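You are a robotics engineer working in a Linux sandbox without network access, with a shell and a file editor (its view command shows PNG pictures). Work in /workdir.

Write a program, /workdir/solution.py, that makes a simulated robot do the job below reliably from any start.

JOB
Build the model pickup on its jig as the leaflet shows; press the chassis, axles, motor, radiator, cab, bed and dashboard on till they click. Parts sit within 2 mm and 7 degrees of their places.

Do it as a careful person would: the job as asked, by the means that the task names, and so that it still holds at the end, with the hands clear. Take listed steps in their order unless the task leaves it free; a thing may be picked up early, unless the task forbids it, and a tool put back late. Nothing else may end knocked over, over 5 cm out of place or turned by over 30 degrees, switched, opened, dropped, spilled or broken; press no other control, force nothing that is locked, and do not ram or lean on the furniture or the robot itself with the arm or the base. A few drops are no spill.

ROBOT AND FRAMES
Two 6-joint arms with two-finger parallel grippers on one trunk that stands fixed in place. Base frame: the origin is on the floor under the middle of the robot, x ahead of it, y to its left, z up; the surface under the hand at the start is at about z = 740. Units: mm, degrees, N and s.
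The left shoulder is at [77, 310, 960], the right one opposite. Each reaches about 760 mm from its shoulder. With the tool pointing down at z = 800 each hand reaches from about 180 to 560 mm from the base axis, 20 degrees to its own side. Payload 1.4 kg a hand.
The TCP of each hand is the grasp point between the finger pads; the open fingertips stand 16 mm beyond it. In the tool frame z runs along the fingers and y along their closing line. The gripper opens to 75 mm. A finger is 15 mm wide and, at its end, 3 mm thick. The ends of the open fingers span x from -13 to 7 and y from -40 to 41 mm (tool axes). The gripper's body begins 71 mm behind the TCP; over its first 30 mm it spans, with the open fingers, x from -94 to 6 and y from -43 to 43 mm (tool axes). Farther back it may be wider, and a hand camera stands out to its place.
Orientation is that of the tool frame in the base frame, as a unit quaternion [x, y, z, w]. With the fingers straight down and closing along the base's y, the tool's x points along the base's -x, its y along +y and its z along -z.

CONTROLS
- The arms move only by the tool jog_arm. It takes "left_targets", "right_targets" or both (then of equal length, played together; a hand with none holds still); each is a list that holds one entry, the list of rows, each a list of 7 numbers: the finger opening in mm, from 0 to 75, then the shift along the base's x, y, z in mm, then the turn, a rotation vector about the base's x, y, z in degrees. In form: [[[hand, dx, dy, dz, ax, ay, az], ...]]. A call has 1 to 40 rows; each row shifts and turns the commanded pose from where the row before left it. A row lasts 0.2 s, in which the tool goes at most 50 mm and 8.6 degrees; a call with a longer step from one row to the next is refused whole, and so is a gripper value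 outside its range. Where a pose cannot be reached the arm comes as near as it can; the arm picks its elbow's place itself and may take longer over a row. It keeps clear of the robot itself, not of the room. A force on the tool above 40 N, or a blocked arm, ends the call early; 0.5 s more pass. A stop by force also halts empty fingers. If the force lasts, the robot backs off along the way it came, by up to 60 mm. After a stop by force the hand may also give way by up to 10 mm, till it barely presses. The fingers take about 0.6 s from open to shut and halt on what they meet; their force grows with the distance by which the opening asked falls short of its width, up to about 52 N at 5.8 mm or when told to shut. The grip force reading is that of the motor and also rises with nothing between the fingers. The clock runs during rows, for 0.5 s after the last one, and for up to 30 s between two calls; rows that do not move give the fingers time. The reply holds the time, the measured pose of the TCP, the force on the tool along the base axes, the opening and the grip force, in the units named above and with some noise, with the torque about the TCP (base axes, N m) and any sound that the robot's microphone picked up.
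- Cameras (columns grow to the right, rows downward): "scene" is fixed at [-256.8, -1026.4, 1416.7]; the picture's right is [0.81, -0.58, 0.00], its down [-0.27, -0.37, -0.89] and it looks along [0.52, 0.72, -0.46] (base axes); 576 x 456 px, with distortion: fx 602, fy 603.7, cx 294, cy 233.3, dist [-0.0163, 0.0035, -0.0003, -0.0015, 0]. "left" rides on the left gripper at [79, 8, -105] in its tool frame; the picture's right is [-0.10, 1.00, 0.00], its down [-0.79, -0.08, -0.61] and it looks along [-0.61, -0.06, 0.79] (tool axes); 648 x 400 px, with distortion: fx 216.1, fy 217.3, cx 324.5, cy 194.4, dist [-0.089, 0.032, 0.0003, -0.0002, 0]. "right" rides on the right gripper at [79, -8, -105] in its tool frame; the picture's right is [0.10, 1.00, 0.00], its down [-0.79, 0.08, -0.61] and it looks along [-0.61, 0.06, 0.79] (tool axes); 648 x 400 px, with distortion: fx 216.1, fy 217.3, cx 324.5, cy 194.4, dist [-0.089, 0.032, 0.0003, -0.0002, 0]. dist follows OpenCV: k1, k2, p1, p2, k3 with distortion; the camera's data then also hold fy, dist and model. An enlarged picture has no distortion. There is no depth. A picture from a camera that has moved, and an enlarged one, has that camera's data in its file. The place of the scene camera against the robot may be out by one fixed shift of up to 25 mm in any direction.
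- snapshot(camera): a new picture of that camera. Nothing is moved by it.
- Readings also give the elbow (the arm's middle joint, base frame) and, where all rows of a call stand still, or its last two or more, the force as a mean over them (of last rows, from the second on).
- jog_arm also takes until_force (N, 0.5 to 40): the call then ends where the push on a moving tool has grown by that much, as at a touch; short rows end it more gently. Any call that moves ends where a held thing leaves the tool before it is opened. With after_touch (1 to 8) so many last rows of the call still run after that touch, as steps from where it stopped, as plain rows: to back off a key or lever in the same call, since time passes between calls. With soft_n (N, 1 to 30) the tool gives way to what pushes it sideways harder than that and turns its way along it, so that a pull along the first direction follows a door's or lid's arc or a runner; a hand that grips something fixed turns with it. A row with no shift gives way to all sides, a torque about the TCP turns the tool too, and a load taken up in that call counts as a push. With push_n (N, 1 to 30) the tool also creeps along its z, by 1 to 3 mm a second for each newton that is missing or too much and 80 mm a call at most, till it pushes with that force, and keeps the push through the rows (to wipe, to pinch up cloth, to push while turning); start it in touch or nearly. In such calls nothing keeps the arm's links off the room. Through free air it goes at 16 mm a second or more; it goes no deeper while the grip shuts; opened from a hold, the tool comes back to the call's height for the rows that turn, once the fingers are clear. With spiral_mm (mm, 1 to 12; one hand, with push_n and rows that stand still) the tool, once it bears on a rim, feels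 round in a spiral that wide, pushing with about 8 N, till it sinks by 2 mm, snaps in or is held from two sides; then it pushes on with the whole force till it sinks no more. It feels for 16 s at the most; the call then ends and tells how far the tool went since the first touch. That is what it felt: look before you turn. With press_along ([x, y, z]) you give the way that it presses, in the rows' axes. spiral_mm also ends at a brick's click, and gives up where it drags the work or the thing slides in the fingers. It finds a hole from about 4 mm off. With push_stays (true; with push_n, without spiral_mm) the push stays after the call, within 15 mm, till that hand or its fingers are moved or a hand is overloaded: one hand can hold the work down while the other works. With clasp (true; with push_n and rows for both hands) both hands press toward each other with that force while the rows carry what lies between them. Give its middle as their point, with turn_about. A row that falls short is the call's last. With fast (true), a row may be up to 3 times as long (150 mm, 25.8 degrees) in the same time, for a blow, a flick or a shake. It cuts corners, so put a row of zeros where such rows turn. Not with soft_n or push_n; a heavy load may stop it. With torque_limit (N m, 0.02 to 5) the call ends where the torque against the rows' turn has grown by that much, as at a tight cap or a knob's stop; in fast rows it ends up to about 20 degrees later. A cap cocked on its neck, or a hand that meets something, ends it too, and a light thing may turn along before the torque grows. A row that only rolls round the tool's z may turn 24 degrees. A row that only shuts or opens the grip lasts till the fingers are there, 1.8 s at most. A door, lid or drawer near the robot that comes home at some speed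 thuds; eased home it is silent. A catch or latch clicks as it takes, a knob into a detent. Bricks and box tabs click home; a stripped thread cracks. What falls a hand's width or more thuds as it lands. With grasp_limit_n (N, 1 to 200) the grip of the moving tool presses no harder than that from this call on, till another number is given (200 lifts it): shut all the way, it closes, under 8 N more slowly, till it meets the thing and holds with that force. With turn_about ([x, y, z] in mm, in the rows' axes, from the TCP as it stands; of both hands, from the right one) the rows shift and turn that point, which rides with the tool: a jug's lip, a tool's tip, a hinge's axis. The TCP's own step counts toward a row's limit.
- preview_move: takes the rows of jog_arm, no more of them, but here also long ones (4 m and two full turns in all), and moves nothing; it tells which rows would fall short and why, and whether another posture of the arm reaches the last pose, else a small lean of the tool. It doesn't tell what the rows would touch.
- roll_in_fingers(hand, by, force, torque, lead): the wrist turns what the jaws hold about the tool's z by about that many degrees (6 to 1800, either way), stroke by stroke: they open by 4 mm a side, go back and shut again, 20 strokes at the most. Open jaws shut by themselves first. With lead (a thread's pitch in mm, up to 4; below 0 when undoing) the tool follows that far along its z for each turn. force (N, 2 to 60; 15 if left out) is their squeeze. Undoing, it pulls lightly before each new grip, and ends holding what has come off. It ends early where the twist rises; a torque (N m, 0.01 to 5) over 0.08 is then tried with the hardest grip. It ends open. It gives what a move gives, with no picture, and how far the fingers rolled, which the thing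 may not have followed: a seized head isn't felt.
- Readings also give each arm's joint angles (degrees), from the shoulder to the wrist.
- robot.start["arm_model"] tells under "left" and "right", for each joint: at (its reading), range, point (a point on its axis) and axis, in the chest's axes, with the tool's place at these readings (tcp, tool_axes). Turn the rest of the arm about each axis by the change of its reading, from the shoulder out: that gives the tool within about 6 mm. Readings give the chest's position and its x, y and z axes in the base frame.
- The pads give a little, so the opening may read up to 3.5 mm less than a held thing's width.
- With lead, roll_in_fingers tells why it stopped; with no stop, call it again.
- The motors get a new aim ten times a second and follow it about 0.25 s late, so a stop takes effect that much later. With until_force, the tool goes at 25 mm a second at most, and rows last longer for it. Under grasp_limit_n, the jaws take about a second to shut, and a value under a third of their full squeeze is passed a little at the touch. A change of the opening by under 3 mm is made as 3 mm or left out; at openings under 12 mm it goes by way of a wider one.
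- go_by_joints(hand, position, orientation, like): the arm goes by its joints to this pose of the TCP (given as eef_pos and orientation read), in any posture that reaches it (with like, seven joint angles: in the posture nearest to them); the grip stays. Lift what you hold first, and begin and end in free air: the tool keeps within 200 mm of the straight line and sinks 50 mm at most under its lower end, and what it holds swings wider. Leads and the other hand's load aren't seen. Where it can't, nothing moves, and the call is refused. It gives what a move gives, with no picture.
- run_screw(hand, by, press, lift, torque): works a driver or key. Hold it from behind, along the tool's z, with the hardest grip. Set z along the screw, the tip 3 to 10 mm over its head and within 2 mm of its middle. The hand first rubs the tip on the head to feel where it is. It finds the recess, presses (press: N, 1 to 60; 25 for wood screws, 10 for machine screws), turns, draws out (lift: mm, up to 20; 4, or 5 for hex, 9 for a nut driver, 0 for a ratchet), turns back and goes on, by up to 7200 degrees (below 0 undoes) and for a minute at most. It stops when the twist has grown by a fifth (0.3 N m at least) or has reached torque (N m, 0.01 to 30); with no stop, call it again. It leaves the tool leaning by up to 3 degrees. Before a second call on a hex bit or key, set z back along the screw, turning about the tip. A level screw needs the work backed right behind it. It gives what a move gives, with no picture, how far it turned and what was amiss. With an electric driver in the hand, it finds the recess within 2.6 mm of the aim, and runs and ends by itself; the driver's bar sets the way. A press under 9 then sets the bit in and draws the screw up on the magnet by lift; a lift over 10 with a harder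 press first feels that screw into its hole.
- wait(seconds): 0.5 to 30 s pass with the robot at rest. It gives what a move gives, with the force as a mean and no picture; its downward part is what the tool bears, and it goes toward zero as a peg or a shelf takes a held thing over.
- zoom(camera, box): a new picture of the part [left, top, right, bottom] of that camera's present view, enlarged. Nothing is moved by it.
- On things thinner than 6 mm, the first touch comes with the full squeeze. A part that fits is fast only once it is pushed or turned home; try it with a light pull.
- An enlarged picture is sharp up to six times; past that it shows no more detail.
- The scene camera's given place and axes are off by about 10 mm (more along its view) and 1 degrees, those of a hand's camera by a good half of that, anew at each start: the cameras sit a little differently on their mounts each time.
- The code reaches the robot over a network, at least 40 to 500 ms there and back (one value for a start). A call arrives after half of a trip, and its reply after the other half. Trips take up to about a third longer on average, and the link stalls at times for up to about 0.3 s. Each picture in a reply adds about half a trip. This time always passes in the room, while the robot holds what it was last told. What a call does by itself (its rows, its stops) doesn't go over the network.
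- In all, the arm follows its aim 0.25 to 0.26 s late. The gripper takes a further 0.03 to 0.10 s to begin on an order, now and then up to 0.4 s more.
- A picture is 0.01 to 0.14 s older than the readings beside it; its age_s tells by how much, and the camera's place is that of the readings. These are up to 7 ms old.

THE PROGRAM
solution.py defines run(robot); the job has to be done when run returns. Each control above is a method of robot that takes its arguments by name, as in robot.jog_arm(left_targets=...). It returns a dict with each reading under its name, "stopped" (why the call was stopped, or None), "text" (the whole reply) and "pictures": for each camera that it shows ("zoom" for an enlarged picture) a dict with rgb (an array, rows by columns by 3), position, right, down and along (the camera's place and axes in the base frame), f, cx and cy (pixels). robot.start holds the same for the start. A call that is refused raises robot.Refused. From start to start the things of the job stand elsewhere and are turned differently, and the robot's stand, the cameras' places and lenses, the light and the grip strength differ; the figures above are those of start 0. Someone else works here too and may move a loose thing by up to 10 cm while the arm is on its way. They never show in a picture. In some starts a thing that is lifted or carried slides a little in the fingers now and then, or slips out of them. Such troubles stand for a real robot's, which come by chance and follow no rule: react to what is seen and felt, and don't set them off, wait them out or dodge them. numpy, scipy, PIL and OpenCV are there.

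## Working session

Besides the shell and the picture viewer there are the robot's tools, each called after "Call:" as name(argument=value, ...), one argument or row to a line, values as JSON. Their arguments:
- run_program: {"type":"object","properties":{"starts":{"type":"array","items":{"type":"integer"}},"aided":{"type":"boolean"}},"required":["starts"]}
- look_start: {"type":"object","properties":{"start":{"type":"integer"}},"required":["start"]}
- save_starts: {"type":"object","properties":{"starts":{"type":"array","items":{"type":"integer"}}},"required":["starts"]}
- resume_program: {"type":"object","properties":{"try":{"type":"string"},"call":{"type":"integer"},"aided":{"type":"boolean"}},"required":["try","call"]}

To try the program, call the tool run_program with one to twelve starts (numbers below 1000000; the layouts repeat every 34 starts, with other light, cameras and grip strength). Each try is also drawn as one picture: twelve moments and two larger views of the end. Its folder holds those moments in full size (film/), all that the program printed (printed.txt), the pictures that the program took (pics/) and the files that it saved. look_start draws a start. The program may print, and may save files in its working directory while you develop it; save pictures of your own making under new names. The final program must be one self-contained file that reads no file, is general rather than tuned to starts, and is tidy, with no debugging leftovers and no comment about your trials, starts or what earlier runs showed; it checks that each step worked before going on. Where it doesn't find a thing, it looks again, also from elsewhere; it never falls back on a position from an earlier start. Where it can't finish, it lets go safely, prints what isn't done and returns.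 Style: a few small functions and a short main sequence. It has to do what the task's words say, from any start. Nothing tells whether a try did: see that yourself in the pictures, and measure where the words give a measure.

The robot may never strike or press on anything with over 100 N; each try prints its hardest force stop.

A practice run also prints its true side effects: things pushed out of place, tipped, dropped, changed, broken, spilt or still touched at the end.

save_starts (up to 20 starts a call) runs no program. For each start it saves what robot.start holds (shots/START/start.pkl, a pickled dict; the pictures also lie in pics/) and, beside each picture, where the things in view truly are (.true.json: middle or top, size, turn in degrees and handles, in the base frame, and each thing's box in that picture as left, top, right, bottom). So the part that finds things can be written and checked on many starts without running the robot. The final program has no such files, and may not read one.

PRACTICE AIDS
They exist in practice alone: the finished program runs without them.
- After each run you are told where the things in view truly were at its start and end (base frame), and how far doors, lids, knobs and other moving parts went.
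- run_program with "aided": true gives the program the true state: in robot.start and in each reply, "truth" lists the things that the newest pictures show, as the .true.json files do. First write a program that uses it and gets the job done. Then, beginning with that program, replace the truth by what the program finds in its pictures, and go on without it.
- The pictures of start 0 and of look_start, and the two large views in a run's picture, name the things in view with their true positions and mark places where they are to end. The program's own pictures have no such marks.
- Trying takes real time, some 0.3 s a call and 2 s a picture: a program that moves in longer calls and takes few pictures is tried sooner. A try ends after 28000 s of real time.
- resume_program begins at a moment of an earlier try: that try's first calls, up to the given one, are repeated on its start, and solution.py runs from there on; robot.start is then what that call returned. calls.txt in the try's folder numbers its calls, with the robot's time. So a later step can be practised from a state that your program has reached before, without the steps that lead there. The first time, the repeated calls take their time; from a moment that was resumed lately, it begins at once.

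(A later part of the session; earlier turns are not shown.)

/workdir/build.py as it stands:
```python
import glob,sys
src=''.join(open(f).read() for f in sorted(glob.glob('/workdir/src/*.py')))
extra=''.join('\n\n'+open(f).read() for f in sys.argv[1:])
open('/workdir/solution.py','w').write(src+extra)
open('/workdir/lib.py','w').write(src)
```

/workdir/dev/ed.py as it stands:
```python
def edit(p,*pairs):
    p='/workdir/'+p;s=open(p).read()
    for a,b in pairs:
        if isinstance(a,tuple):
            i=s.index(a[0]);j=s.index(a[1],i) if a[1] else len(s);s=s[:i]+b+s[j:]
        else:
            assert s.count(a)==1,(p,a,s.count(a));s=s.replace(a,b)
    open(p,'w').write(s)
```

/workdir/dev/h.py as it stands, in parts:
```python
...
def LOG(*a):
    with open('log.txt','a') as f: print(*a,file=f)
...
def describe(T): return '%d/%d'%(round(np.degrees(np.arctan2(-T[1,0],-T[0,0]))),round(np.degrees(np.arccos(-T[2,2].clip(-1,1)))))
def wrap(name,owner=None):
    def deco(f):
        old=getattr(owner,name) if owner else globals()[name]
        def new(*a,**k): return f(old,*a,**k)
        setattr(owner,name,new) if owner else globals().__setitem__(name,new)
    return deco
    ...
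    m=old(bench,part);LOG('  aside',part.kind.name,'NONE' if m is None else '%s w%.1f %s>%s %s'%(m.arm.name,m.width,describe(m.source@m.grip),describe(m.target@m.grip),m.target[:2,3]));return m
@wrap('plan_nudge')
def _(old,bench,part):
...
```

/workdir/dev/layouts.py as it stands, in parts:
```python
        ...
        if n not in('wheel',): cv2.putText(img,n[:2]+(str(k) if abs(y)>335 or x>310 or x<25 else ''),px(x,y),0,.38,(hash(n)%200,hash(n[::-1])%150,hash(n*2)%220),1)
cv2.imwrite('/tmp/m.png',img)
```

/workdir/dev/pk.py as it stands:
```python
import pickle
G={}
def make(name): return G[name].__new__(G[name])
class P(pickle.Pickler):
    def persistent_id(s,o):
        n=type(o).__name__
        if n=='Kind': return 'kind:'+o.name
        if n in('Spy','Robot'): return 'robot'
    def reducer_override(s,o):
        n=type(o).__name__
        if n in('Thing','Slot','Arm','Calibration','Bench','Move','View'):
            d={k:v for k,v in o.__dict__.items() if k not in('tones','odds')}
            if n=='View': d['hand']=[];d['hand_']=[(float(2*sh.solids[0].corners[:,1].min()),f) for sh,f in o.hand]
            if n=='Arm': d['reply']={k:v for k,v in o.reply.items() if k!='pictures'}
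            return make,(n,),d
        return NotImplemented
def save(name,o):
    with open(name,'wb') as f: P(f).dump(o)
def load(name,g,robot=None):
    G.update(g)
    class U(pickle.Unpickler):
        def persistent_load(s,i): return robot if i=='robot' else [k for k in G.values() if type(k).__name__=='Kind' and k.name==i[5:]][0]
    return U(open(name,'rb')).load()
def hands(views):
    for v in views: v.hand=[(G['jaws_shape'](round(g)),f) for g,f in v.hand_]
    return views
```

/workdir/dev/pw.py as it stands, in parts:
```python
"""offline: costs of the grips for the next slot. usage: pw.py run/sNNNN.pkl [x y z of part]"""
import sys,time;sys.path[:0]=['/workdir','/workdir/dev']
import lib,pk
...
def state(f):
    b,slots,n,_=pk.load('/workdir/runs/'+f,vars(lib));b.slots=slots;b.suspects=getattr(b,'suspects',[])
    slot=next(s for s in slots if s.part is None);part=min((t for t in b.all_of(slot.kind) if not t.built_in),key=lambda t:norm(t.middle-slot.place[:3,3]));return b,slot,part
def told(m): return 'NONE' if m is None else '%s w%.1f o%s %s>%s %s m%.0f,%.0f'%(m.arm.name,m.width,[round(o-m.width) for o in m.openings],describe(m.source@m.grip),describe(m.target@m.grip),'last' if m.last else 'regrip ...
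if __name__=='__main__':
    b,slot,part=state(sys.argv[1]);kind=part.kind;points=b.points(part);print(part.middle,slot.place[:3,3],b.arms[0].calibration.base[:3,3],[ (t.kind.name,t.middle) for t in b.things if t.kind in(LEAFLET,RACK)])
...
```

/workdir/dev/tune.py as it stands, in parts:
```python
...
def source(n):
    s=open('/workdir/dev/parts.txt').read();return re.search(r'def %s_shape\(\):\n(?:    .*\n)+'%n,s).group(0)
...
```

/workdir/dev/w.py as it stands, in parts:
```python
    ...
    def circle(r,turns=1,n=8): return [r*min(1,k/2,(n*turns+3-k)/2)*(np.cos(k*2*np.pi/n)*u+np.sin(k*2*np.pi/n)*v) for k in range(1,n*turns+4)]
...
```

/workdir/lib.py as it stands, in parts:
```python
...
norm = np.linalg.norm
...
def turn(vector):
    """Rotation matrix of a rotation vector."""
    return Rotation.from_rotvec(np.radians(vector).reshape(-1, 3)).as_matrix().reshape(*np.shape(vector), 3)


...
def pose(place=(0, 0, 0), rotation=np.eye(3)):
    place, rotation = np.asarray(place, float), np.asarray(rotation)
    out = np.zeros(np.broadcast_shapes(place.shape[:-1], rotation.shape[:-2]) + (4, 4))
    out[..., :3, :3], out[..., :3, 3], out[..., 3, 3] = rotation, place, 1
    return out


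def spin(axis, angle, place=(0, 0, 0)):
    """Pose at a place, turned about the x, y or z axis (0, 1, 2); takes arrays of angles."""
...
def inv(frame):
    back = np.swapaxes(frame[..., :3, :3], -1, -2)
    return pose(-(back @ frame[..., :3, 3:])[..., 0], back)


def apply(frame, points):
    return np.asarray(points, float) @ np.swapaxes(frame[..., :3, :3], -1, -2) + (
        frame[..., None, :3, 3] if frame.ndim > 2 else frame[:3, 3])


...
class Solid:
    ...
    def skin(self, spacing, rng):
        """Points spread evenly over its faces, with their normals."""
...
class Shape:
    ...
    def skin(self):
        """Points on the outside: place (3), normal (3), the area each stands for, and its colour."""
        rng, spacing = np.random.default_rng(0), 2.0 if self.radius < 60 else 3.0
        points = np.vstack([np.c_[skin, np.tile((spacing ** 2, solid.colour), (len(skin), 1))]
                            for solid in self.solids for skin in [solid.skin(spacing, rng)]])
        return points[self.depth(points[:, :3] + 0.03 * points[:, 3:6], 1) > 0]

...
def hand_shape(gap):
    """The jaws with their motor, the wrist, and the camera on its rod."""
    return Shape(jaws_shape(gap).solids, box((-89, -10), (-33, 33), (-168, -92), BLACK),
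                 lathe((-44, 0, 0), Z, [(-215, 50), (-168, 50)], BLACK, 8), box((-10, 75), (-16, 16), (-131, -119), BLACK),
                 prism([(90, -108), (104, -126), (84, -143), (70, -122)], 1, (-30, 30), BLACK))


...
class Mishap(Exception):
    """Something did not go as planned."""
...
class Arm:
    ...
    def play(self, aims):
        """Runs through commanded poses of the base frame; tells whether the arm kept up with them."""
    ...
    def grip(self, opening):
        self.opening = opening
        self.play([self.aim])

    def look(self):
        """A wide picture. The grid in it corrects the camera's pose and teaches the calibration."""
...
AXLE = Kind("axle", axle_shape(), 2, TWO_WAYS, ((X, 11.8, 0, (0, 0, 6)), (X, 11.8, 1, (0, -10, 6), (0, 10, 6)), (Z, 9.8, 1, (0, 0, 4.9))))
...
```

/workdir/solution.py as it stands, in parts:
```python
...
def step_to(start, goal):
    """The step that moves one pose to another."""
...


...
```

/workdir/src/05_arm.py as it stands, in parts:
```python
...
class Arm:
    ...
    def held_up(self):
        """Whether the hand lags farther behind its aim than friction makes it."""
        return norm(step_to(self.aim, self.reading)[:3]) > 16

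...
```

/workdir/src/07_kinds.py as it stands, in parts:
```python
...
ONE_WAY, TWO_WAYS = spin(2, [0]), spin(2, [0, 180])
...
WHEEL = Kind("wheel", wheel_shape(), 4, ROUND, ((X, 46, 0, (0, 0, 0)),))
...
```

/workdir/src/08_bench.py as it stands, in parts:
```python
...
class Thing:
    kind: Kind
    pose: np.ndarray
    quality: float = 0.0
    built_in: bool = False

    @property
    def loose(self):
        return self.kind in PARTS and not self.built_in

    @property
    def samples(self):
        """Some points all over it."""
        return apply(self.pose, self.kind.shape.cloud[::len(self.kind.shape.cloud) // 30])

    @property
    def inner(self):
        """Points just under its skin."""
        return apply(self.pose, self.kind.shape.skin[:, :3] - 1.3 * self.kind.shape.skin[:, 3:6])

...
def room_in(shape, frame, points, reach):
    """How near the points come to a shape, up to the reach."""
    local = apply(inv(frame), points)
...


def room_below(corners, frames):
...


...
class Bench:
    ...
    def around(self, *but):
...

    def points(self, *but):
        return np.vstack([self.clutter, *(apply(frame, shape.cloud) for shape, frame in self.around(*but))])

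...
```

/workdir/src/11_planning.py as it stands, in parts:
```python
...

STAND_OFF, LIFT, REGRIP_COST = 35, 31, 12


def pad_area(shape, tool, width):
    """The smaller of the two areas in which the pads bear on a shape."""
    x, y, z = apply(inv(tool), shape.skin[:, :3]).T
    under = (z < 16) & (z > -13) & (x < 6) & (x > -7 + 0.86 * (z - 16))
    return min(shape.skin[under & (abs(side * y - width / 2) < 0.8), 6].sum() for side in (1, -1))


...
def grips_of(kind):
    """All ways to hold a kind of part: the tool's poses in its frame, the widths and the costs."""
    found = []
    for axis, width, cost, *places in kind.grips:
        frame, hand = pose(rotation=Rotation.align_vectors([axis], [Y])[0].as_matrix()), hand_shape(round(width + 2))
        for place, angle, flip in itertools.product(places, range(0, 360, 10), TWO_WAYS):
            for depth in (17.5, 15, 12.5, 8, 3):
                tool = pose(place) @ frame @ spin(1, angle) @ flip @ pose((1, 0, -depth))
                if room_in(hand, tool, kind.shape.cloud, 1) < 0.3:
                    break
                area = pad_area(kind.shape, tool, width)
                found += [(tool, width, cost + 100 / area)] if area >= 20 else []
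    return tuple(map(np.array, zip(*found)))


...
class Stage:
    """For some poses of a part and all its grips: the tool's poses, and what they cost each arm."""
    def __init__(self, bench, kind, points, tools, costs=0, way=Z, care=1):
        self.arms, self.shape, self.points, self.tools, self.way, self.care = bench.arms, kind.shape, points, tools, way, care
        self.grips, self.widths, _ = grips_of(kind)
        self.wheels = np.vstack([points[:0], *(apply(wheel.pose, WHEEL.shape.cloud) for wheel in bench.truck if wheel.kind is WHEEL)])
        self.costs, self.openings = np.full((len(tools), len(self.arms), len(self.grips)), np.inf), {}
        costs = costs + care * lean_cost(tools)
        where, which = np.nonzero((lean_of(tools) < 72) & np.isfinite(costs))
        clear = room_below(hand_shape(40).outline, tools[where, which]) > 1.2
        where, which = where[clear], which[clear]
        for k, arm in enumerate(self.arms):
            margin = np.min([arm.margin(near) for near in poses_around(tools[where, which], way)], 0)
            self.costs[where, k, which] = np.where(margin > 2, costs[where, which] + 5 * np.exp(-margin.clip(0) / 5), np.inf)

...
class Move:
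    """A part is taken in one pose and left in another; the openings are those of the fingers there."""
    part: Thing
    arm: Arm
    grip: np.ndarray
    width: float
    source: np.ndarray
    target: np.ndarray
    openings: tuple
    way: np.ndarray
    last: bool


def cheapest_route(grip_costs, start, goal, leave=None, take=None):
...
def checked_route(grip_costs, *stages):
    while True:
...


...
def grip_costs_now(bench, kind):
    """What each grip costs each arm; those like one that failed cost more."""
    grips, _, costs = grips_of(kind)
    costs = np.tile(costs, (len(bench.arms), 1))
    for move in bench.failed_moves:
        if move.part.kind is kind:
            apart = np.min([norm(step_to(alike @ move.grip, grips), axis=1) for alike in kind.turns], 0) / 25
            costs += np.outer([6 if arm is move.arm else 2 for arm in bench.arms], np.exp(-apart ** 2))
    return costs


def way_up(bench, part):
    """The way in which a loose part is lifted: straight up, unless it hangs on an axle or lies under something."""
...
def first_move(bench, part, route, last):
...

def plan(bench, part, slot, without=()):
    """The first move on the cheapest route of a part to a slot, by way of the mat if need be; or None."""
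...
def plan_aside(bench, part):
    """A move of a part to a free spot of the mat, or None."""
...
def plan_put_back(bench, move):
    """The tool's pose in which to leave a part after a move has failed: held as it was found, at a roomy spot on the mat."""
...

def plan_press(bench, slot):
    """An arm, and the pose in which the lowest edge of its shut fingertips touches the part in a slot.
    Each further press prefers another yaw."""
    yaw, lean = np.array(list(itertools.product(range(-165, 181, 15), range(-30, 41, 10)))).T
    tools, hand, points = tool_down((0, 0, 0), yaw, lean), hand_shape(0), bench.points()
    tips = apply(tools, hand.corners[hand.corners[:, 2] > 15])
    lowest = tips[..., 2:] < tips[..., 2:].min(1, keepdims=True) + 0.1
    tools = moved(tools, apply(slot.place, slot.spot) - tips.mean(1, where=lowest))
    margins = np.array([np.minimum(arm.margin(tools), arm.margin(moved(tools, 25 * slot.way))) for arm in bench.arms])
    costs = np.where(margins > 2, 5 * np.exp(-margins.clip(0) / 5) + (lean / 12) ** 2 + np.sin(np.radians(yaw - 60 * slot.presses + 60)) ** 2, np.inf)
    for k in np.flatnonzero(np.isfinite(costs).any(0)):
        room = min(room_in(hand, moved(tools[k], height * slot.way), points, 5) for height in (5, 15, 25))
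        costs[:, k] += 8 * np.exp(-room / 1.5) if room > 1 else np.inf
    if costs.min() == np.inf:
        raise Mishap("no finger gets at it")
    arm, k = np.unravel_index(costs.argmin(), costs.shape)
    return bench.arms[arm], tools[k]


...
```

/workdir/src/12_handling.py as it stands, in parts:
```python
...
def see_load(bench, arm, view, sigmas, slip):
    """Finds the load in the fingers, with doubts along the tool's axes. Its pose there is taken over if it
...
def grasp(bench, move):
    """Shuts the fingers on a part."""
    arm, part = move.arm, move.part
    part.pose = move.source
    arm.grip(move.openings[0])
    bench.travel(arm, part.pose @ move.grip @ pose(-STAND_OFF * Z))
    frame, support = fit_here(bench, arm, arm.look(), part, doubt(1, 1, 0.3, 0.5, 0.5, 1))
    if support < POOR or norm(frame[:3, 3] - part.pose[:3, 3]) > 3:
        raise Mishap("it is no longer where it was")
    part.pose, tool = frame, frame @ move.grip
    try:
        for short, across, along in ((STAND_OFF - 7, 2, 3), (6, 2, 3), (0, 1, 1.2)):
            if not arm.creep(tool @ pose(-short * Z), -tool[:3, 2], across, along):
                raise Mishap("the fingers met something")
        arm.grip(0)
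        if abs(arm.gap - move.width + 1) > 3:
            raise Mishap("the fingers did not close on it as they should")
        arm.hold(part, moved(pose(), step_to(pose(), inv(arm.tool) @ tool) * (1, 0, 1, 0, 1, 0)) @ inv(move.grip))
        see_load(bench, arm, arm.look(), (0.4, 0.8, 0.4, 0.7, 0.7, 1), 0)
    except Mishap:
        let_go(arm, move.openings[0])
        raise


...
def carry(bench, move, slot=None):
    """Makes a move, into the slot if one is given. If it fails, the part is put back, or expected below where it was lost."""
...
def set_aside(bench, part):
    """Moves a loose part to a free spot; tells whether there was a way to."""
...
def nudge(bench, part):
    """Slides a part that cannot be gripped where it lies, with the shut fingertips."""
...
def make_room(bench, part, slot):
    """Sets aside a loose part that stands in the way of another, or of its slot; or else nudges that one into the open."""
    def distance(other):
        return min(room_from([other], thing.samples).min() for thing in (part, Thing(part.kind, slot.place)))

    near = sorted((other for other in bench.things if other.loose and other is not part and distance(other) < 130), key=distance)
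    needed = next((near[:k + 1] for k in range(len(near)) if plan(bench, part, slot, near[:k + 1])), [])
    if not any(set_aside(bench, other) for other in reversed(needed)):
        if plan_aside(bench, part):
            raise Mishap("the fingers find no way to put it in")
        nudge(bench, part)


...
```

```bash
cd /workdir && grep -n "NUDGE\|inspect.* axle\|plan axle\|STEP [0-3] " runs/059_start26/log.txt | cut -c1-170 | head -34; grep -n "^AXLE" -A2 src/07_kinds.py; grep -n "def axle_shape" -A6 src/04_parts.py; grep -n "def leaflet_shape" -A8 src/04_parts.py; grep -n "kind.shape.cloud" src/*.py | cut -c1-170
```

```text
6:STEP 0 chassis call 152 clock 216 real 238
21:STEP 1 axle call 186 clock 277 real 269
22:  inspect 6 axle True q0.68 [308.2  39.2   4.8] up1.00  [  -0.1   -0.3   -0.1    6.8    0.1 -179.7] 2 views 14s 
23:  plan axle NONE 5.4s
24:  plan axle NONE 3.6s
25:  plan axle NONE 3.9s
26:  plan axle NONE 4.0s
28:  NUDGE axle right 75/36 [ 0.5  0.4 -0.8] [311.6 -26.6  19.5] [-8.7 49.2  0. ] 0s
34:  inspect 7 axle True q0.68 [300.6  45.5   4.6] up1.00  [ -0.8 -33.1  -0.2  -1.9  -0.2 170.9] 2 views 21s 
35:  plan axle NONE 4.4s
36:  plan axle NONE 4.5s
37:  plan axle NONE 4.0s
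38:  plan axle NONE 3.7s
40:  NUDGE axle right 75/36 [ 0.5  0.4 -0.8] [303.4 -17.1  19.4] [-8.7 49.2  0. ] 0s
46:  inspect 8 axle True q0.62 [292.   46.5   5. ] up1.00  [ -1.7 -38.4   0.4  -0.1   0.4  -6.8] 2 views 19s 
47:  plan axle NONE 4.3s
48:  plan axle NONE 3.9s
49:  plan axle NONE 3.3s
50:  plan axle NONE 3.1s
52:  NUDGE axle right -75/20 [ 0.3  0.1 -0.9] [276.3 -14.3  19. ] [ 8.7 49.2  0. ] 0s
58:  inspect 9 axle True q0.71 [294.5  72.5   5.1] up1.00  [ -4.3 -13.5   0.1  -0.6  -1.3  -6.9] 2 views 21s 
59:  plan axle NONE 4.2s
60:  plan axle NONE 3.6s
61:  plan axle NONE 3.5s
62:  plan axle NONE 3.4s
64:  NUDGE axle left 60/20 [ 0.3 -0.2 -0.9] [300.1 133.7  19. ] [ -8.7 -49.2   0. ] 0s
70:  inspect 10 axle True q0.80 [298.2  68.4   4.4] up1.00  [10.7 35.3 -0.7  0.  -0.8 -6.1] 2 views 24s 
71:  plan axle NONE 3.4s
72:  plan axle NONE 3.1s
73:  plan axle NONE 3.3s
74:  plan axle NONE 3.2s
76:  NUDGE axle left 60/20 [ 0.3 -0.2 -0.9] [302.8 124.4  18.2] [ -8.7 -49.2   0. ] 0s
82:  inspect 11 axle True q0.67 [303.2  62.7   4.3] up1.00  [12.  33.7 -0.1  0.5 -0.3 -2.2] 2 views 17s 
83:  plan axle NONE 6.7s
45:AXLE = Kind("axle", axle_shape(), 2, TWO_WAYS, ((X, 11.8, 0, (0, 0, 6)), (X, 11.8, 1, (0, -10, 6), (0, 10, 6)), (Z, 9.8, 1, (0, 0, 4.9))))
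46-WHEEL = Kind("wheel", wheel_shape(), 4, ROUND, ((X, 46, 0, (0, 0, 0)),))
47-MOTOR = Kind("motor", motor_shape(), grips=((X, 41.6, 0, (0, 0, 20)), (Y, 43, 5, (0, 0, 17))))
22:def axle_shape():
23-    return Shape(box((-5.9, 5.9), (-33.7, 33.7), (0, 9.8), GREY),
24-                 *(lathe((0, 0, 5.2), way, [(33.7, 3), (48.1, 3), (50.1, 1.7)], CHROME) for way in (Y, -Y)))
25-
26-
27-def wheel_shape():
28-    tyre = [(-8, 19.5), (-6.6, 22), (-4.1, 23), (4.1, 23), (6.6, 22), (8, 19.5)]
106:def leaflet_shape():
107-    board = Solid(apply(spin(1, 30), box((0, 3), (-210, 210), (6, 307), WHITE)[0].corners), WHITE)
108-    return Shape([board, *box((9, 11), (-20, 20), (0, 2), WHITE)])
109-
110-
111-@lru_cache(None)
112-def jaws_shape(gap):
113-    """The jaws in the tool's frame. A finger's sections are: z, its back in x, and its inner and outer face in y."""
114-    sections = [(16, -7, 0, 2.8), (-13, -32, 0, 8), (-34, -57, 1.8, 17), (-50, -93, 3, 25), (-72, -96, 3, 26)]
src/08_bench.py:19:        return apply(self.pose, self.kind.shape.cloud[::len(self.kind.shape.cloud) // 30])
src/11_planning.py:24:                if room_in(hand, tool, kind.shape.cloud, 1) < 0.3:
src/11_planning.py:174:    others = np.vstack([points, *(apply(thing.pose, thing.kind.shape.cloud) for thing in bench.model)])
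src/11_planning.py:175:    taken = cKDTree(others[:, :2]).query(apply((places[:, 0] @ rests).reshape(-1, 4, 4), kind.shape.cloud[::9])[..., :2], distance_upper_bound=8)[0
src/11_planning.py:225:    kind, points = part.kind, np.vstack([bench.points(part), *(apply(thing.pose, thing.kind.shape.cloud) for thing in others)])
src/11_planning.py:297:    hand, points, cloud = hand_shape(0), bench.points(part), apply(part.pose, part.kind.shape.cloud)
```

```bash
cd /workdir && export OMP_NUM_THREADS=1 OPENBLAS_NUM_THREADS=1 && sed -n '27,33p;83,100p' runs/059_start26/log.txt | cut -c1-170; ls runs/059_start26/s0[12]*.pkl | head -12; cat > /tmp/c.py <<'E'
import sys;sys.path.insert(0,'/workdir/dev')
from pw import *
def draw(b,name='/tmp/m.png'):
    c=b.clutter;img=np.full((640,1100,3),255,np.uint8)
    def px(p): return (int(550-p[1]*1.1),int(590-p[0]*1.1))
    cv2.rectangle(img,px((0,360)),px((540,-360)),(200,150,200),2)
    for p in c[np.argsort(c[:,2])]: cv2.circle(img,px(p),3,(int(max(0,255-p[2]*4)),100,int(min(255,p[2]*4))),-1)
    for t in b.things: cv2.polylines(img,[np.array([px(p) for p in t.footprint])],True,(0,0,0) if t.loose else (150,0,0),1);t.loose and cv2.putText(img,t.kind.name[:3],px(t.middle),0,.35,(0,0,200),1)
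    cv2.imwrite(name,img)
if __name__=='__main__':
    b,slot,part=state(sys.argv[1]);draw(b);print(b.arms[0].calibration.base[:3,3])
E
cp /tmp/c.py dev/draw.py; python dev/draw.py 059_start26/s0186.pkl
```

```text
  aside axle NONE
  NUDGE axle right 75/36 [ 0.5  0.4 -0.8] [311.6 -26.6  19.5] [-8.7 49.2  0. ] 0s
      straight nudge across 4.1 along 0.8 (plain 3.0 -2.9)
    creep nudge 3 [0.1 0.7 0.7] True
      straight nudge across 4.0 along -4.0 (plain 7.4 -4.7)
      straight nudge across 1.2 along -6.2 (plain 8.8 -6.3)
      straight let_go across 12.9 along -5.6 (plain 2.8 -2.8)
  plan axle NONE 6.7s
  plan axle NONE 6.2s
  plan axle NONE 4.9s
  plan axle NONE 3.7s
  aside axle NONE
  MISHAP 401 the fingers find no way to take it ['make_room', 'nudge', 'plan_nudge']
  inspect 12 axle True q0.68 [302.3  63.    5.3] up1.00  [-0.9  0.2  1.1 -0.5  0.4 -0.6] 2 views 15s 
  plan axle NONE 4.3s
  plan axle NONE 3.7s
  plan axle NONE 3.8s
  plan axle NONE 3.7s
  aside axle NONE
  NUDGE axle left 30/28 [ 0.4 -0.1 -0.9] [301.   31.9  20.3] [-8.7 49.2  0. ] 1s
      straight nudge across 4.4 along -2.4 (plain 2.0 -2.3)
    creep nudge 1 [-1.   0.4 -2. ] True
      straight nudge across 2.9 along -7.3 (plain 3.1 -7.5)
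      straight nudge across 1.4 along -3.5 (plain 6.6 0.3)
      straight let_go across 7.3 along -5.7 (plain 2.2 -3.6)
runs/059_start26/s0152.pkl
runs/059_start26/s0186.pkl
runs/059_start26/s0215.pkl
runs/059_start26/s0259.pkl
runs/059_start26/s0297.pkl
[-278.    39.1 -749.6]
```

View /tmp/m.png

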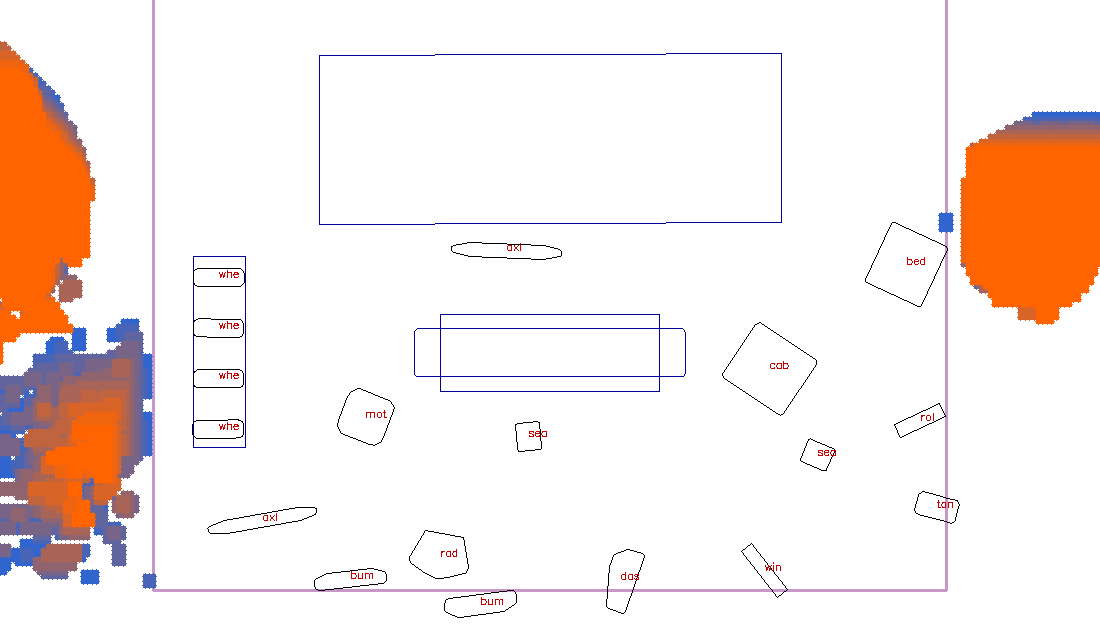

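```bash
cd /workdir && sed -n '84,132p' src/06_fitting.py; sed -n '1,44p' src/07_kinds.py
```

```text
def search_edges(shape, frame, views, spread, around):
    """The pose within the spread (a covariance) at which the shape's edges best meet those of the pictures."""
    sigma = np.sqrt(np.diag(spread))
    reach = min(2.5 * np.hypot(sigma[:3].max(), np.radians(sigma[3:].max()) * shape.radius), 12) + 0.5
    step = max(reach / 30, 0.15)
    weight, jacobian, clear = gather_profiles(shape, frame, views, around, reach, step, 500 // len(views) + 60)
    if len(weight) < 10:
        return frame
    rng, root = np.random.default_rng(0), np.linalg.cholesky(spread)
    start = np.arange(len(weight)) * (clear.shape[1] + 2)
    best = np.zeros((1, 6))
    for width, count in ((1, 1500), (0.35, 700), (0.15, 500), (0.06, 400)):
        blurred = cv2.GaussianBlur(cv2.dilate(clear, np.ones((1, 2 * round(width * reach / step / 14) + 1))), (0, 0),
                                   0.5 + width * reach / step / 20, sigmaY=1e-3)
        table = np.pad(blurred - blurred.mean(1, keepdims=True), ((0, 0), (1, 1))).ravel()
        tries = np.r_[best, best[rng.integers(len(best), size=count)] + width * rng.normal(size=(count, 6))]
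        offsets = np.rint((tries @ (jacobian @ root / step).T).clip(-clear.shape[1] // 2, clear.shape[1] // 2 + 1)).astype(int)
        score = table[offsets + start + clear.shape[1] // 2 + 1] @ weight / weight.sum() - 0.002 * (tries ** 2).sum(1)
        best = tries[np.argsort(-score)[:12]]
    return stepped(shape, frame, root @ best[0])


def settle_edges(shape, frame, views, guess, spread, around):
    """Least squares on the nearest edges. Gives the pose, its covariance and the share of the edges that
    were found, which is not a number if too few of them are in sight."""
    scale = max(view.focal[0] / norm(view.camera[:3, 3] - frame[:3, 3]) for view in views)
    step, prior = max(0.1, 0.5 / scale), np.linalg.inv(spread)
    weight, jacobian, clear = gather_profiles(shape, frame, views, around, 14 * step, step, 500)
    if weight.sum() < 25:
        return frame, spread, np.nan
    offsets, change = np.arange(-14, 15) * step, np.zeros(6)
    off_guess = step_to(guess @ pose(shape.middle), frame @ pose(shape.middle))
    for width in np.array([5, 5, 4, 4, 3, 3, 2.5, 2.5, 2.5, 2.5]) * step:
        near = clear ** 2 * np.exp(-0.5 * ((offsets - (jacobian @ change)[:, None]) / width) ** 2)
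        found, trust = near @ offsets / (near.sum(1) + 1e-9), weight * near.max(1) / (4 * step) ** 2
        information = jacobian.T @ (jacobian * trust[:, None]) + prior
        change = np.linalg.solve(information, jacobian.T @ (trust * found) - prior @ off_guess)
    return stepped(shape, frame, change), np.linalg.inv(information), weight @ np.sqrt(near.max(1)) / weight.sum()


def fit(shape, guess, views, spread, around=()):
    frame = search_edges(shape, guess, views, spread, around)
    frame = settle_edges(shape, frame, views, guess, spread, around)[0]
    return settle_edges(shape, frame, views, guess, spread, around)


def doubt(*sigmas):
    return np.diag(np.square(sigmas, dtype=float))


# ---------------------------------------------------------------- kinds of things and how they can lie

ONE_WAY, TWO_WAYS = spin(2, [0]), spin(2, [0, 180])
ROUND = (spin(1, np.arange(0, 360, 15)) @ TWO_WAYS[:, None]).reshape(-1, 4, 4)


@dataclass(eq=False)
class Kind:
    """A kind of thing. The turns leave it as it is; a grip is (closing axis, width, cost, places between the pads)."""
    name: str
    shape: Shape
    count: int = 1
    turns: np.ndarray = field(default_factory=lambda: ONE_WAY)
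    grips: tuple = ()

    @cached_property
    def weight_middle(self):
        return np.average(self.shape.middles, 0, [solid.hull.volume for solid in self.shape.solids])

    @cached_property
    def rests(self):
        """Its poses at rest on a flat top, upright first, each with the tilt at which it topples."""
        hull, middle, found = ConvexHull(self.shape.corners), self.weight_middle, []
        for down in np.r_[[-Z], np.unique(hull.equations[:, :3].round(3), axis=0)]:
            rest = pose(rotation=Rotation.align_vectors([-Z], [down])[0].as_matrix())
            corners = apply(rest, self.shape.outline)
            rest[:3, 3] = -np.r_[apply(rest, middle)[:2], corners[:, 2].min()]
            corners = apply(rest, self.shape.outline)
            foot = cv2.convexHull(corners[corners[:, 2] < 0.25, :2].astype(np.float32))
            found.append((rest, np.degrees(np.arctan2(cv2.pointPolygonTest(foot, (0, 0), True), apply(rest, middle)[2]))))
        rests = found[:1]
        for rest, steadiness in sorted(found[1:], key=lambda item: -item[1]) if self.grips else ():
            if steadiness > 7 and all(((other @ self.turns)[:, 2, :3] @ rest[2, :3]).max() < 0.95 for other, _ in rests):
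                rests.append((rest, steadiness))
        return rests


JIG = Kind("jig", jig_shape())
RACK = Kind("rack", rack_shape(), turns=TWO_WAYS)
LEAFLET = Kind("leaflet", leaflet_shape())
CHASSIS = Kind("chassis", chassis_shape(), grips=((Y, 43.6, 0, (0, 0, 6)), (Y, 43.6, 2, (-20, 0, 6), (20, 0, 6)),
                                                  (Y, 7.6, 4, (-13, 18, 5), (-13, -18, 5)), (X, 11.7, 4, (7.85, 0, 5))))
```

```bash
cd /workdir && tar czf backup/$(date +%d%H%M).tgz src dev/*.py && cat > /tmp/e.py <<'E'
import sys;sys.path.insert(0,'/workdir/dev')
from ed import edit
edit('src/07_kinds.py',
('''    """A kind of thing. The turns leave it as it is; a grip is (closing axis, width, cost, places between the pads)."""''',
'''    """A kind of thing. The turns leave it as it is; a grip is (closing axis, width, cost, places between the pads),
    and the skews turn the hand out of line with it."""'''),
('''    grips: tuple = ()
''','''    grips: tuple = ()
    skews: np.ndarray = field(default_factory=lambda: ONE_WAY)
'''))
edit('src/08_bench.py',
('''    @property
    def samples(self):''','''    @property
    def cloud(self):
        return apply(self.pose, self.kind.shape.cloud)

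    @property
    def samples(self):'''),
('''        return np.vstack([self.clutter, *(apply(frame, shape.cloud) for shape, frame in self.around(*but))])''',
'''        return np.vstack([self.clutter, *(thing.cloud for thing in self.things if thing not in but)])'''))
edit('src/11_planning.py',
('''STAND_OFF, LIFT, REGRIP_COST = 35, 31, 12
''','''STAND_OFF, LIFT, REGRIP_COST = 35, 31, 12
SKEWS = pose(rotation=turn(17 * spin(1, range(0, 360, 45))[:, :3, 0]))
'''),
('''            for depth in (17.5, 15, 12.5, 8, 3):
                tool = pose(place) @ frame @ spin(1, angle) @ flip @ pose((1, 0, -depth))
                if room_in(hand, tool, kind.shape.cloud, 1) < 0.3:
                    break
                area = pad_area(kind.shape, tool, width)
                found += [(tool, width, cost + 100 / area)] if area >= 20 else []
''','''            pads = pose(place) @ frame @ spin(1, angle) @ flip
            for back in pose([(1, 0, -depth) for depth in (17.5, 15, 12.5, 8, 3)]):
                if room_in(hand, pads @ back, kind.shape.cloud, 1) < 0.3:
                    break
                area = pad_area(kind.shape, pads @ back, width)
                found += [(pads @ skew @ back, width, cost + 100 / area) for skew in kind.skews if area >= 20]
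'''),
('''*(apply(wheel.pose, WHEEL.shape.cloud) for wheel in bench.truck if wheel.kind is WHEEL)''','''*(wheel.cloud for wheel in bench.truck if wheel.kind is WHEEL)'''),
('''        clear = room_below(hand_shape(40).outline, tools[where, which]) > 1.2''','''        clear = room_below(hand_shape(20).outline, tools[where, which]) > 1.2'''),
('''    last: bool
''','''    last: bool
    skewed: bool = False
'''),
('''*(apply(thing.pose, thing.kind.shape.cloud) for thing in bench.model)''','''*(thing.cloud for thing in bench.model)'''),
('''        if move.part.kind is kind:
            apart''','''        if move.part.kind.name == kind.name:
            apart'''),
('''*(apply(thing.pose, thing.kind.shape.cloud) for thing in others)''','''*(thing.cloud for thing in others)'''),
('''bench.points(part), apply(part.pose, part.kind.shape.cloud)''','''bench.points(part), part.cloud'''),
('''def plan_press(bench, slot):''','''def plan_skewed(bench, part):
    """A move to a roomy spot with the pads somewhat out of line with the part, which may turn between them; or None."""
    kind = replace(part.kind, skews=SKEWS)
    stage = Stage(bench, kind, bench.points(part), part.pose @ kind.turns[:, None] @ grips_of(kind)[0], way=way_up(bench, part), care=0.5)
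    cost, route = checked_route(grip_costs_now(bench, kind), stage, stage)
    if cost == np.inf:
        return None
    move = first_move(bench, part, route, False)
    return replace(move, target=plan_put_back(bench, move) @ inv(move.grip), skewed=True)


def plan_press(bench, slot):'''))
edit('src/12_handling.py',
('''        if abs(arm.gap - move.width + 1) > 3:''','''        if not -4 < arm.gap - move.width < 2 + 8 * move.skewed:'''),
('''        see_load(bench, arm, arm.look(), (0.4, 0.8, 0.4, 0.7, 0.7, 1), 0)
''','''        if not move.skewed:
            see_load(bench, arm, arm.look(), (0.4, 0.8, 0.4, 0.7, 0.7, 1), 0)
'''),
('''    """Sets aside a loose part that stands in the way of another, or of its slot; or else nudges that one into the open."""''',
'''    """Sets aside a loose part that stands in the way of another, or of its slot; or else gets that one into the open."""'''),
('''    if not any(set_aside(bench, other) for other in reversed(needed)):
        if plan_aside(bench, part):
            raise Mishap("the fingers find no way to put it in")
        nudge(bench, part)
''','''    if any(set_aside(bench, other) for other in reversed(needed)):
        return
    if plan_aside(bench, part):
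        raise Mishap("the fingers find no way to put it in")
    move = plan_skewed(bench, part)
    carry(bench, move) if move else nudge(bench, part)
'''))
E
python /tmp/e.py && python build.py dev/h.py && export OMP_NUM_THREADS=1 OPENBLAS_NUM_THREADS=1 && cat > dev/skew.py <<'E'
import sys;sys.path.insert(0,'/workdir/dev')
from pw import *
for f in sys.argv[1:]:
    b,slot,part=state(f);t=time.time();m=plan(b,part,slot);print(f,part.kind.name,part.middle,told(m),'%.0fs'%(time.time()-t));t=time.time();m=plan_skewed(b,part)
    print('   skewed',told(m),'%.0fs'%(time.time()-t))
    if m: T=m.source@m.grip;print('   line',T[:3,1].round(2)*10,'in part',m.grip[:3,1]*10,'tips',[round(apply(T,(0,s*m.width/2,16))[2],1) for s in(1,-1)],'floor',room_below(hand_shape(m.openings[0]).outline,T))
E
python dev/skew.py 059_start28/s1403.pkl 059_start28/s1371.pkl 059_start26/s0186.pkl 059_start26/s0259.pkl 046_start48/s1071.pkl
```

```text
059_start28/s1403.pkl bumper [382.7 368.1   5.7] NONE 13s
   skewed left w11.6 o[14, 14] 14/35>-106/35 regrip [75. -0.] m29,55 3s
   line [-2.4  9.7 -0. ] in part [ 9.6 -0.3  2.9] tips [np.float64(4.7), np.float64(4.7)] floor 1.2801012543174366
059_start28/s1371.pkl bumper [382.2 368.6   6.2] NONE 10s
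   skewed left w11.6 o[14, 14] 14/36>-106/36 regrip [75.  0.] m30,55 3s
   line [-2.4  9.7  0. ] in part [ 9.6 -0.3  2.9] tips [np.float64(5.2), np.float64(5.2)] floor 1.6358206017584038
059_start26/s0186.pkl axle [308.2  39.5   4.9] NONE 5s
   skewed left w11.8 o[14, 14] 75/18>45/18 regrip [  90. -135.] m13,21 2s
   line [-9.4  2.  -2.8] in part [-9.6  1.7 -2.4] tips [np.float64(5.9), np.float64(9.3)] floor 2.149853354170947
059_start26/s0259.pkl axle [293.7  84.9   4.6] NONE 5s
   skewed left w11.8 o[14, 14] 79/17>49/17 regrip [  90. -135.] m16,16 3s
   line [-9.4  1.8 -2.9] in part [ 9.6  0.  -2.9] tips [np.float64(5.5), np.float64(8.8)] floor 2.6117464826793686
046_start48/s1071.pkl dashboard [  30.7 -201.2    7.8] NONE 6s
   skewed right w57.2 o[14, 14] 60/30>-60/30 regrip [ 45. -90.] m28,18 4s
   line [-8.5  5.3  0.7] in part [-2.8 -9.6  0.8] tips [np.float64(9.1), np.float64(5.1)] floor 0.9580658983793491
```

```bash
cd /workdir && cat > /tmp/e.py <<'E'
import sys;sys.path.insert(0,'/workdir/dev')
from ed import edit
edit('src/11_planning.py',
('''def pad_area(shape, tool, width):
    """The smaller of the two areas in which the pads bear on a shape."""
    x, y, z = apply(inv(tool), shape.skin[:, :3]).T
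    under = (z < 16) & (z > -13) & (x < 6) & (x > -7 + 0.86 * (z - 16))
    return min(shape.skin[under & (abs(side * y - width / 2) < 0.8), 6].sum() for side in (1, -1))
''','''def pad_area(shape, tool, width, play):
    """The smaller of the two areas in which the pads bear on a shape, whose faces may yet turn to them by the play."""
    (x, y, z), facing = apply(inv(tool), shape.skin[:, :3]).T, shape.skin[:, 3:6] @ tool[:3, 1]
    under = (z < 16) & (z > -13) & (x < 6) & (x > -7 + 0.86 * (z - 16))
    return min(shape.skin[under & (abs(side * y - width / 2) < 0.8 + play * (side * facing > 0.8)), 6].sum() for side in (1, -1))
'''),
('''                area = pad_area(kind.shape, pads @ back, width)
                found += [(pads @ skew @ back, width, cost + 100 / area) for skew in kind.skews if area >= 20]
''','''                for skew in kind.skews:
                    area = pad_area(kind.shape, pads @ skew @ back, width, 15 * norm(skew[:3, 1] - Y))
                    found += [(pads @ skew @ back, width, cost + 100 / area)] if area >= 20 else []
'''))
E
python /tmp/e.py && python build.py dev/h.py && export OMP_NUM_THREADS=1 OPENBLAS_NUM_THREADS=1 && python dev/skew.py 059_start28/s1403.pkl 059_start26/s0186.pkl 059_start26/s0259.pkl 046_start48/s1071.pkl
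```

```text
059_start28/s1403.pkl bumper [382.7 368.1   5.7] NONE 12s
   skewed left w11.6 o[14, 14] 14/35>-106/35 regrip [75. -0.] m29,55 3s
   line [-2.4  9.7 -0. ] in part [ 9.6 -0.3  2.9] tips [np.float64(4.7), np.float64(4.7)] floor 1.2801012543174366
059_start26/s0186.pkl axle [308.2  39.5   4.9] NONE 5s
   skewed left w11.8 o[14, 14] 75/18>45/18 regrip [  90. -135.] m10,20 3s
   line [-9.4  2.  -2.8] in part [ 9.6 -1.7 -2.4] tips [np.float64(5.9), np.float64(9.3)] floor 2.1283489549698054
059_start26/s0259.pkl axle [293.7  84.9   4.6] NONE 4s
   skewed left w11.8 o[14, 14] 67/16>37/16 regrip [  90. -135.] m15,18 3s
   line [-9.1  3.5 -2.3] in part [ 9.6 -1.7 -2.4] tips [np.float64(5.9), np.float64(8.7)] floor 2.596890021321066
046_start48/s1071.pkl dashboard [  30.7 -201.2    7.8] NONE 5s
   skewed NONE 2s
```

```bash
cd /workdir && cat > /tmp/e.py <<'E'
import sys;sys.path.insert(0,'/workdir/dev')
from ed import edit
edit('src/11_planning.py',
('''                for skew in kind.skews:
                    area = pad_area(kind.shape, pads @ skew @ back, width, 15 * norm(skew[:3, 1] - Y))
                    found += [(pads @ skew @ back, width, cost + 100 / area)] if area >= 20 else []
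''','''                for skew, play in zip(kind.skews, 15 * norm(kind.skews[:, :3, 1] - Y, axis=1)):
                    area = pad_area(kind.shape, pads @ skew @ back, width, play)
                    found += [(pads @ skew @ back, width, cost + 100 / area)] if area >= 20 + 4 * play else []
'''))
E
python /tmp/e.py && python build.py dev/h.py && export OMP_NUM_THREADS=1 OPENBLAS_NUM_THREADS=1 && python dev/skew.py 059_start28/s1403.pkl 059_start26/s0186.pkl 059_start26/s0259.pkl
```

```text
059_start28/s1403.pkl bumper [382.7 368.1   5.7] NONE 10s
   skewed left w11.6 o[14, 14] 14/35>-106/35 regrip [75. -0.] m29,55 3s
   line [-2.4  9.7 -0. ] in part [ 9.6 -0.3  2.9] tips [np.float64(4.7), np.float64(4.7)] floor 1.2801012543174366
059_start26/s0186.pkl axle [308.2  39.5   4.9] NONE 4s
   skewed left w11.8 o[14, 14] 75/18>45/18 regrip [  90. -135.] m10,20 2s
   line [-9.4  2.  -2.8] in part [ 9.6 -1.7 -2.4] tips [np.float64(5.9), np.float64(9.3)] floor 2.1283489549698054
059_start26/s0259.pkl axle [293.7  84.9   4.6] NONE 4s
   skewed left w11.8 o[14, 14] 67/16>37/16 regrip [  90. -135.] m15,18 3s
   line [-9.1  3.5 -2.3] in part [ 9.6 -1.7 -2.4] tips [np.float64(5.9), np.float64(8.7)] floor 2.596890021321066
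```

```bash
cd /workdir && export OMP_NUM_THREADS=1 OPENBLAS_NUM_THREADS=1 && cat > /tmp/d.py <<'E'
import sys;sys.path.insert(0,'/workdir/dev')
from pw import *
b,slot,part=state('059_start26/s0186.pkl');m=plan_skewed(b,part);sh=AXLE.shape;tool=m.grip
print(part.pose.round(2)*1, part.pose[2,:3]*10);print(tool[:3,:3]*10,tool[:3,3])
(x,y,z),f=apply(inv(tool),sh.skin[:,:3]).T,sh.skin[:,3:6]@tool[:3,1]
under=(z<16)&(z>-13)&(x<6)&(x>-7+.86*(z-16))
for s in(1,-1):
    k=under&(abs(s*y-5.9)<.8+4.4*(s*f>.8));print(s,sh.skin[k,6].sum(),np.unique(sh.skin[k][:,[0,2]].round(1),axis=0).tolist())
E
python /tmp/d.py
```

```text
[[  1.    0.   -0.1 308.5]
 [ -0.    1.   -0.   39.5]
 [  0.1   0.    1.    0. ]
 [  0.    0.    0.    1. ]] [ 0.5  0.  10. ]
[[ 2.1  9.6 -2.1]
 [ 9.7 -1.7  1.9]
 [ 1.5 -2.4 -9.6]] [ 3.8 -2.4 22.9]
1 80.0 [[4.6, 9.8], [5.6, 9.8], [5.7, 9.8], [5.8, 9.8], [5.9, 5.8], [5.9, 5.9], [5.9, 6.6], [5.9, 7.2], [5.9, 7.8], [5.9, 7.9], [5.9, 8.0], [5.9, 8.5], [5.9, 8.6], [5.9, 9.1], [5.9, 9.2], [5.9, 9.8]]
-1 40.0 [[-5.9, 8.6], [-5.9, 9.4], [-5.5, 9.8], [-4.8, 9.8], [-4.7, 9.8], [-4.0, 9.8]]
```

```bash
cd /workdir && cat > /tmp/e.py <<'E'
import sys;sys.path.insert(0,'/workdir/dev')
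from ed import edit
edit('src/11_planning.py',
('''    """The smaller of the two areas in which the pads bear on a shape, whose faces may yet turn to them by the play."""
    (x, y, z), facing = apply(inv(tool), shape.skin[:, :3]).T, shape.skin[:, 3:6] @ tool[:3, 1]
    under = (z < 16) & (z > -13) & (x < 6) & (x > -7 + 0.86 * (z - 16))
    return min(shape.skin[under & (abs(side * y - width / 2) < 0.8 + play * (side * facing > 0.8)), 6].sum() for side in (1, -1))
''','''    """The smaller of the two areas in which the pads bear on a shape; with play, those of its faces that can turn to them."""
    x, y, z = apply(inv(tool), shape.skin[:, :3]).T
    under = (z < 16) & (z > -13) & (x < 6) & (x > -7 + 0.86 * (z - 16)) & (abs(shape.skin[:, 3:6] @ tool[:3, 1]) >= 0.8 * (play > 0))
    return min(shape.skin[under & (abs(side * y - width / 2) < 0.8 + play), 6].sum() for side in (1, -1))
'''),
('area >= 20 + 4 * play','area >= 20 + 3 * play'))
E
python /tmp/e.py && python build.py dev/h.py && export OMP_NUM_THREADS=1 OPENBLAS_NUM_THREADS=1 && python dev/skew.py 059_start28/s1403.pkl 059_start26/s0186.pkl 059_start26/s0259.pkl
```

```text
059_start28/s1403.pkl bumper [382.7 368.1   5.7] NONE 10s
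   skewed left w11.6 o[14, 14] 14/35>-106/35 regrip [75. -0.] m29,55 3s
   line [-2.4  9.7 -0. ] in part [ 9.6 -0.3  2.9] tips [np.float64(4.7), np.float64(4.7)] floor 1.2801012543174366
059_start26/s0186.pkl axle [308.2  39.5   4.9] NONE 4s
   skewed left w11.8 o[14, 14] -79/41>-79/41 regrip [  90. -135.] m22,53 2s
   line [9.6 2.5 0.7] in part [9.6 2.9 0.3] tips [np.float64(6.9), np.float64(6.1)] floor 1.4444498295682422
059_start26/s0259.pkl axle [293.7  84.9   4.6] NONE 4s
   skewed left w11.8 o[14, 14] -87/31>-87/31 regrip [  90. -135.] m16,34 2s
   line [9.9 0.9 0.7] in part [9.6 2.8 0.8] tips [np.float64(6.9), np.float64(6.1)] floor 2.365545898038512
```

```bash
cd /workdir && cat > /tmp/e.py <<'E'
import sys;sys.path.insert(0,'/workdir/dev')
from ed import edit
edit('src/12_handling.py',
('''    move = plan_skewed(bench, part)
''','''    move = sum(move.skewed for move in bench.failed_moves[-2:]) < 2 and plan_skewed(bench, part)
'''))
edit('dev/h.py',("@wrap('plan_nudge')","""@wrap('plan_skewed')
def _(old,bench,part):
    m=old(bench,part);LOG('  SKEWED',part.kind.name,'NONE' if m is None else '%s w%.1f %s>%s %s'%(m.arm.name,m.width,describe(m.source@m.grip),describe(m.target@m.grip),m.target[:2,3]));return m
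@wrap('plan_nudge')"""))
E
python /tmp/e.py; grep -h -B7 "MISHAP.*met something" runs/05[129]_*/log.txt | cut -c1-250 | tail -36
```

```text
    picked 290 gap 7.0 held [ 0.4  0.3 -1.  -0.1 -0.1  0.2]
      straight travel across 5.3 along -6.7 (plain 5.5 -6.8)
    fit 15 see_load q0.77 [ 0.5 -0.2 -1.8 -2.5 -3.4 -0.1] 
      straight set_down across 0.8 along 0.5 (plain 2.7 -0.4)
    creep set_down 3 [0.8 1.4 1.1] True
      straight set_down across 0.2 along -0.5 (plain 1.1 -3.9)
      straight let_go across 1.5 along -4.3 (plain 1.5 -2.0)
  MISHAP 302 the hand has met something ['carry', 'set_down', 'travel']
--
    fit 47 see_truck q0.69 [ 0.2  0.2  0.   0.  -0.  -0.2] at slot [-0.   0.3] 
    fit 48 height_in q0.82 [-0.6 -0.3 -0.1 -0.   0.1 -0.1] 
STEP 6 wheel call 719 clock 1170 real 820
      straight travel across 2.6 along -1.8 (plain 0.4 -0.1)
      715 grip rows 1 dt 1.9 aim [46.  63.2 48.6 40.3 94.9 46.3] lead [-0.36  0.16 -0.17 -0.49  0.04  0.23] off [-4.4 -0.7 -0.2] F [-1.9  1.1  0.8]
      716 let_go rows 5 dt 1.7 aim [46.4 56.7 53.8 41.7 95.1 46.6] lead [ 0.02 -0.39 -0.58  0.73  0.28  0.52] off [-0.8  0.4 -6.1] F [ 1.2 -1.9 -0.4]
      720 travel rows 16 dt 5.2 aim [ 4.6 60.4 43.1 59.2 95.7 17.1] lead [ 0.   -1.85 -0.24 -0.04  0.25  0.02] off [ -5.1  -0.3 -17.7] F [14.9 -1.1 -0.1]
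  MISHAP 721 the hand has met something ['locate', 'inspect', 'look_closely', 'go_and_look', 'travel']
--
      straight let_go across 3.7 along -12.2 (plain 4.5 -15.3)
    fit 146 see_truck q0.71 [ 0.3  0.2 -0.   0.  -0.  -0. ] at slot [0.3 0.2] 
    fit 147 height_in q0.76 [ 0.  -0.1  1.9  0.1  0.1  0.3] 
      straight travel across 5.0 along -18.1 (plain 5.3 -18.2)
      1433 let_go rows 5 dt 1.6 aim [12.6 58.2 44.  77.6 90.5 12.3] lead [ 0.1  -0.86 -2.06  1.52 -0.6   0.25] off [ -3.1  -3.5 -15.2] F [-1.4 -1.2 -0.2]
      1437 travel rows 5 dt 2.2 aim [16.1 45.3 63.5 58.1 97.8 30.4] lead [ 0.32 -1.43 -1.19  0.77 -0.    0.49] off [ -3.8  -4.2 -16.7] F [8.6 2.3 0.2]
      1438 travel rows 4 dt 1.3 aim [15.8 46.1 56.7 65.9 97.8 29.8] lead [ 0.15 -0.62 -3.    2.05 -0.18  0.15] off [ -4.3  -3.2 -18.2] F [ 0.   0.  -1.2]
  MISHAP 1438 the hand has met something ['is_home', 'height_in', 'inspect', 'look_closely', 'go_and_look', 'travel']
```

```bash
cd /workdir && cat > /tmp/e.py <<'E'
import sys;sys.path.insert(0,'/workdir/dev')
from ed import edit
edit('src/05_arm.py',
('''        """Whether the hand lags farther behind its aim than friction makes it."""
        return norm(step_to(self.aim, self.reading)[:3]) > 16''','''        """Whether the hand lags farther behind its aim than friction and its own weight make it."""
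        lag = step_to(self.aim, self.reading)[:3]
        return norm(np.maximum(lag, lag * (1, 1, 0.65))) > 16'''))
E
python /tmp/e.py && python build.py dev/h.py && python -m py_compile solution.py && echo '{"bad":4,"state":"059_start28/s1354.pkl","last":99,"final":false}' > dev/arg.json
```

```text
(no output)
```

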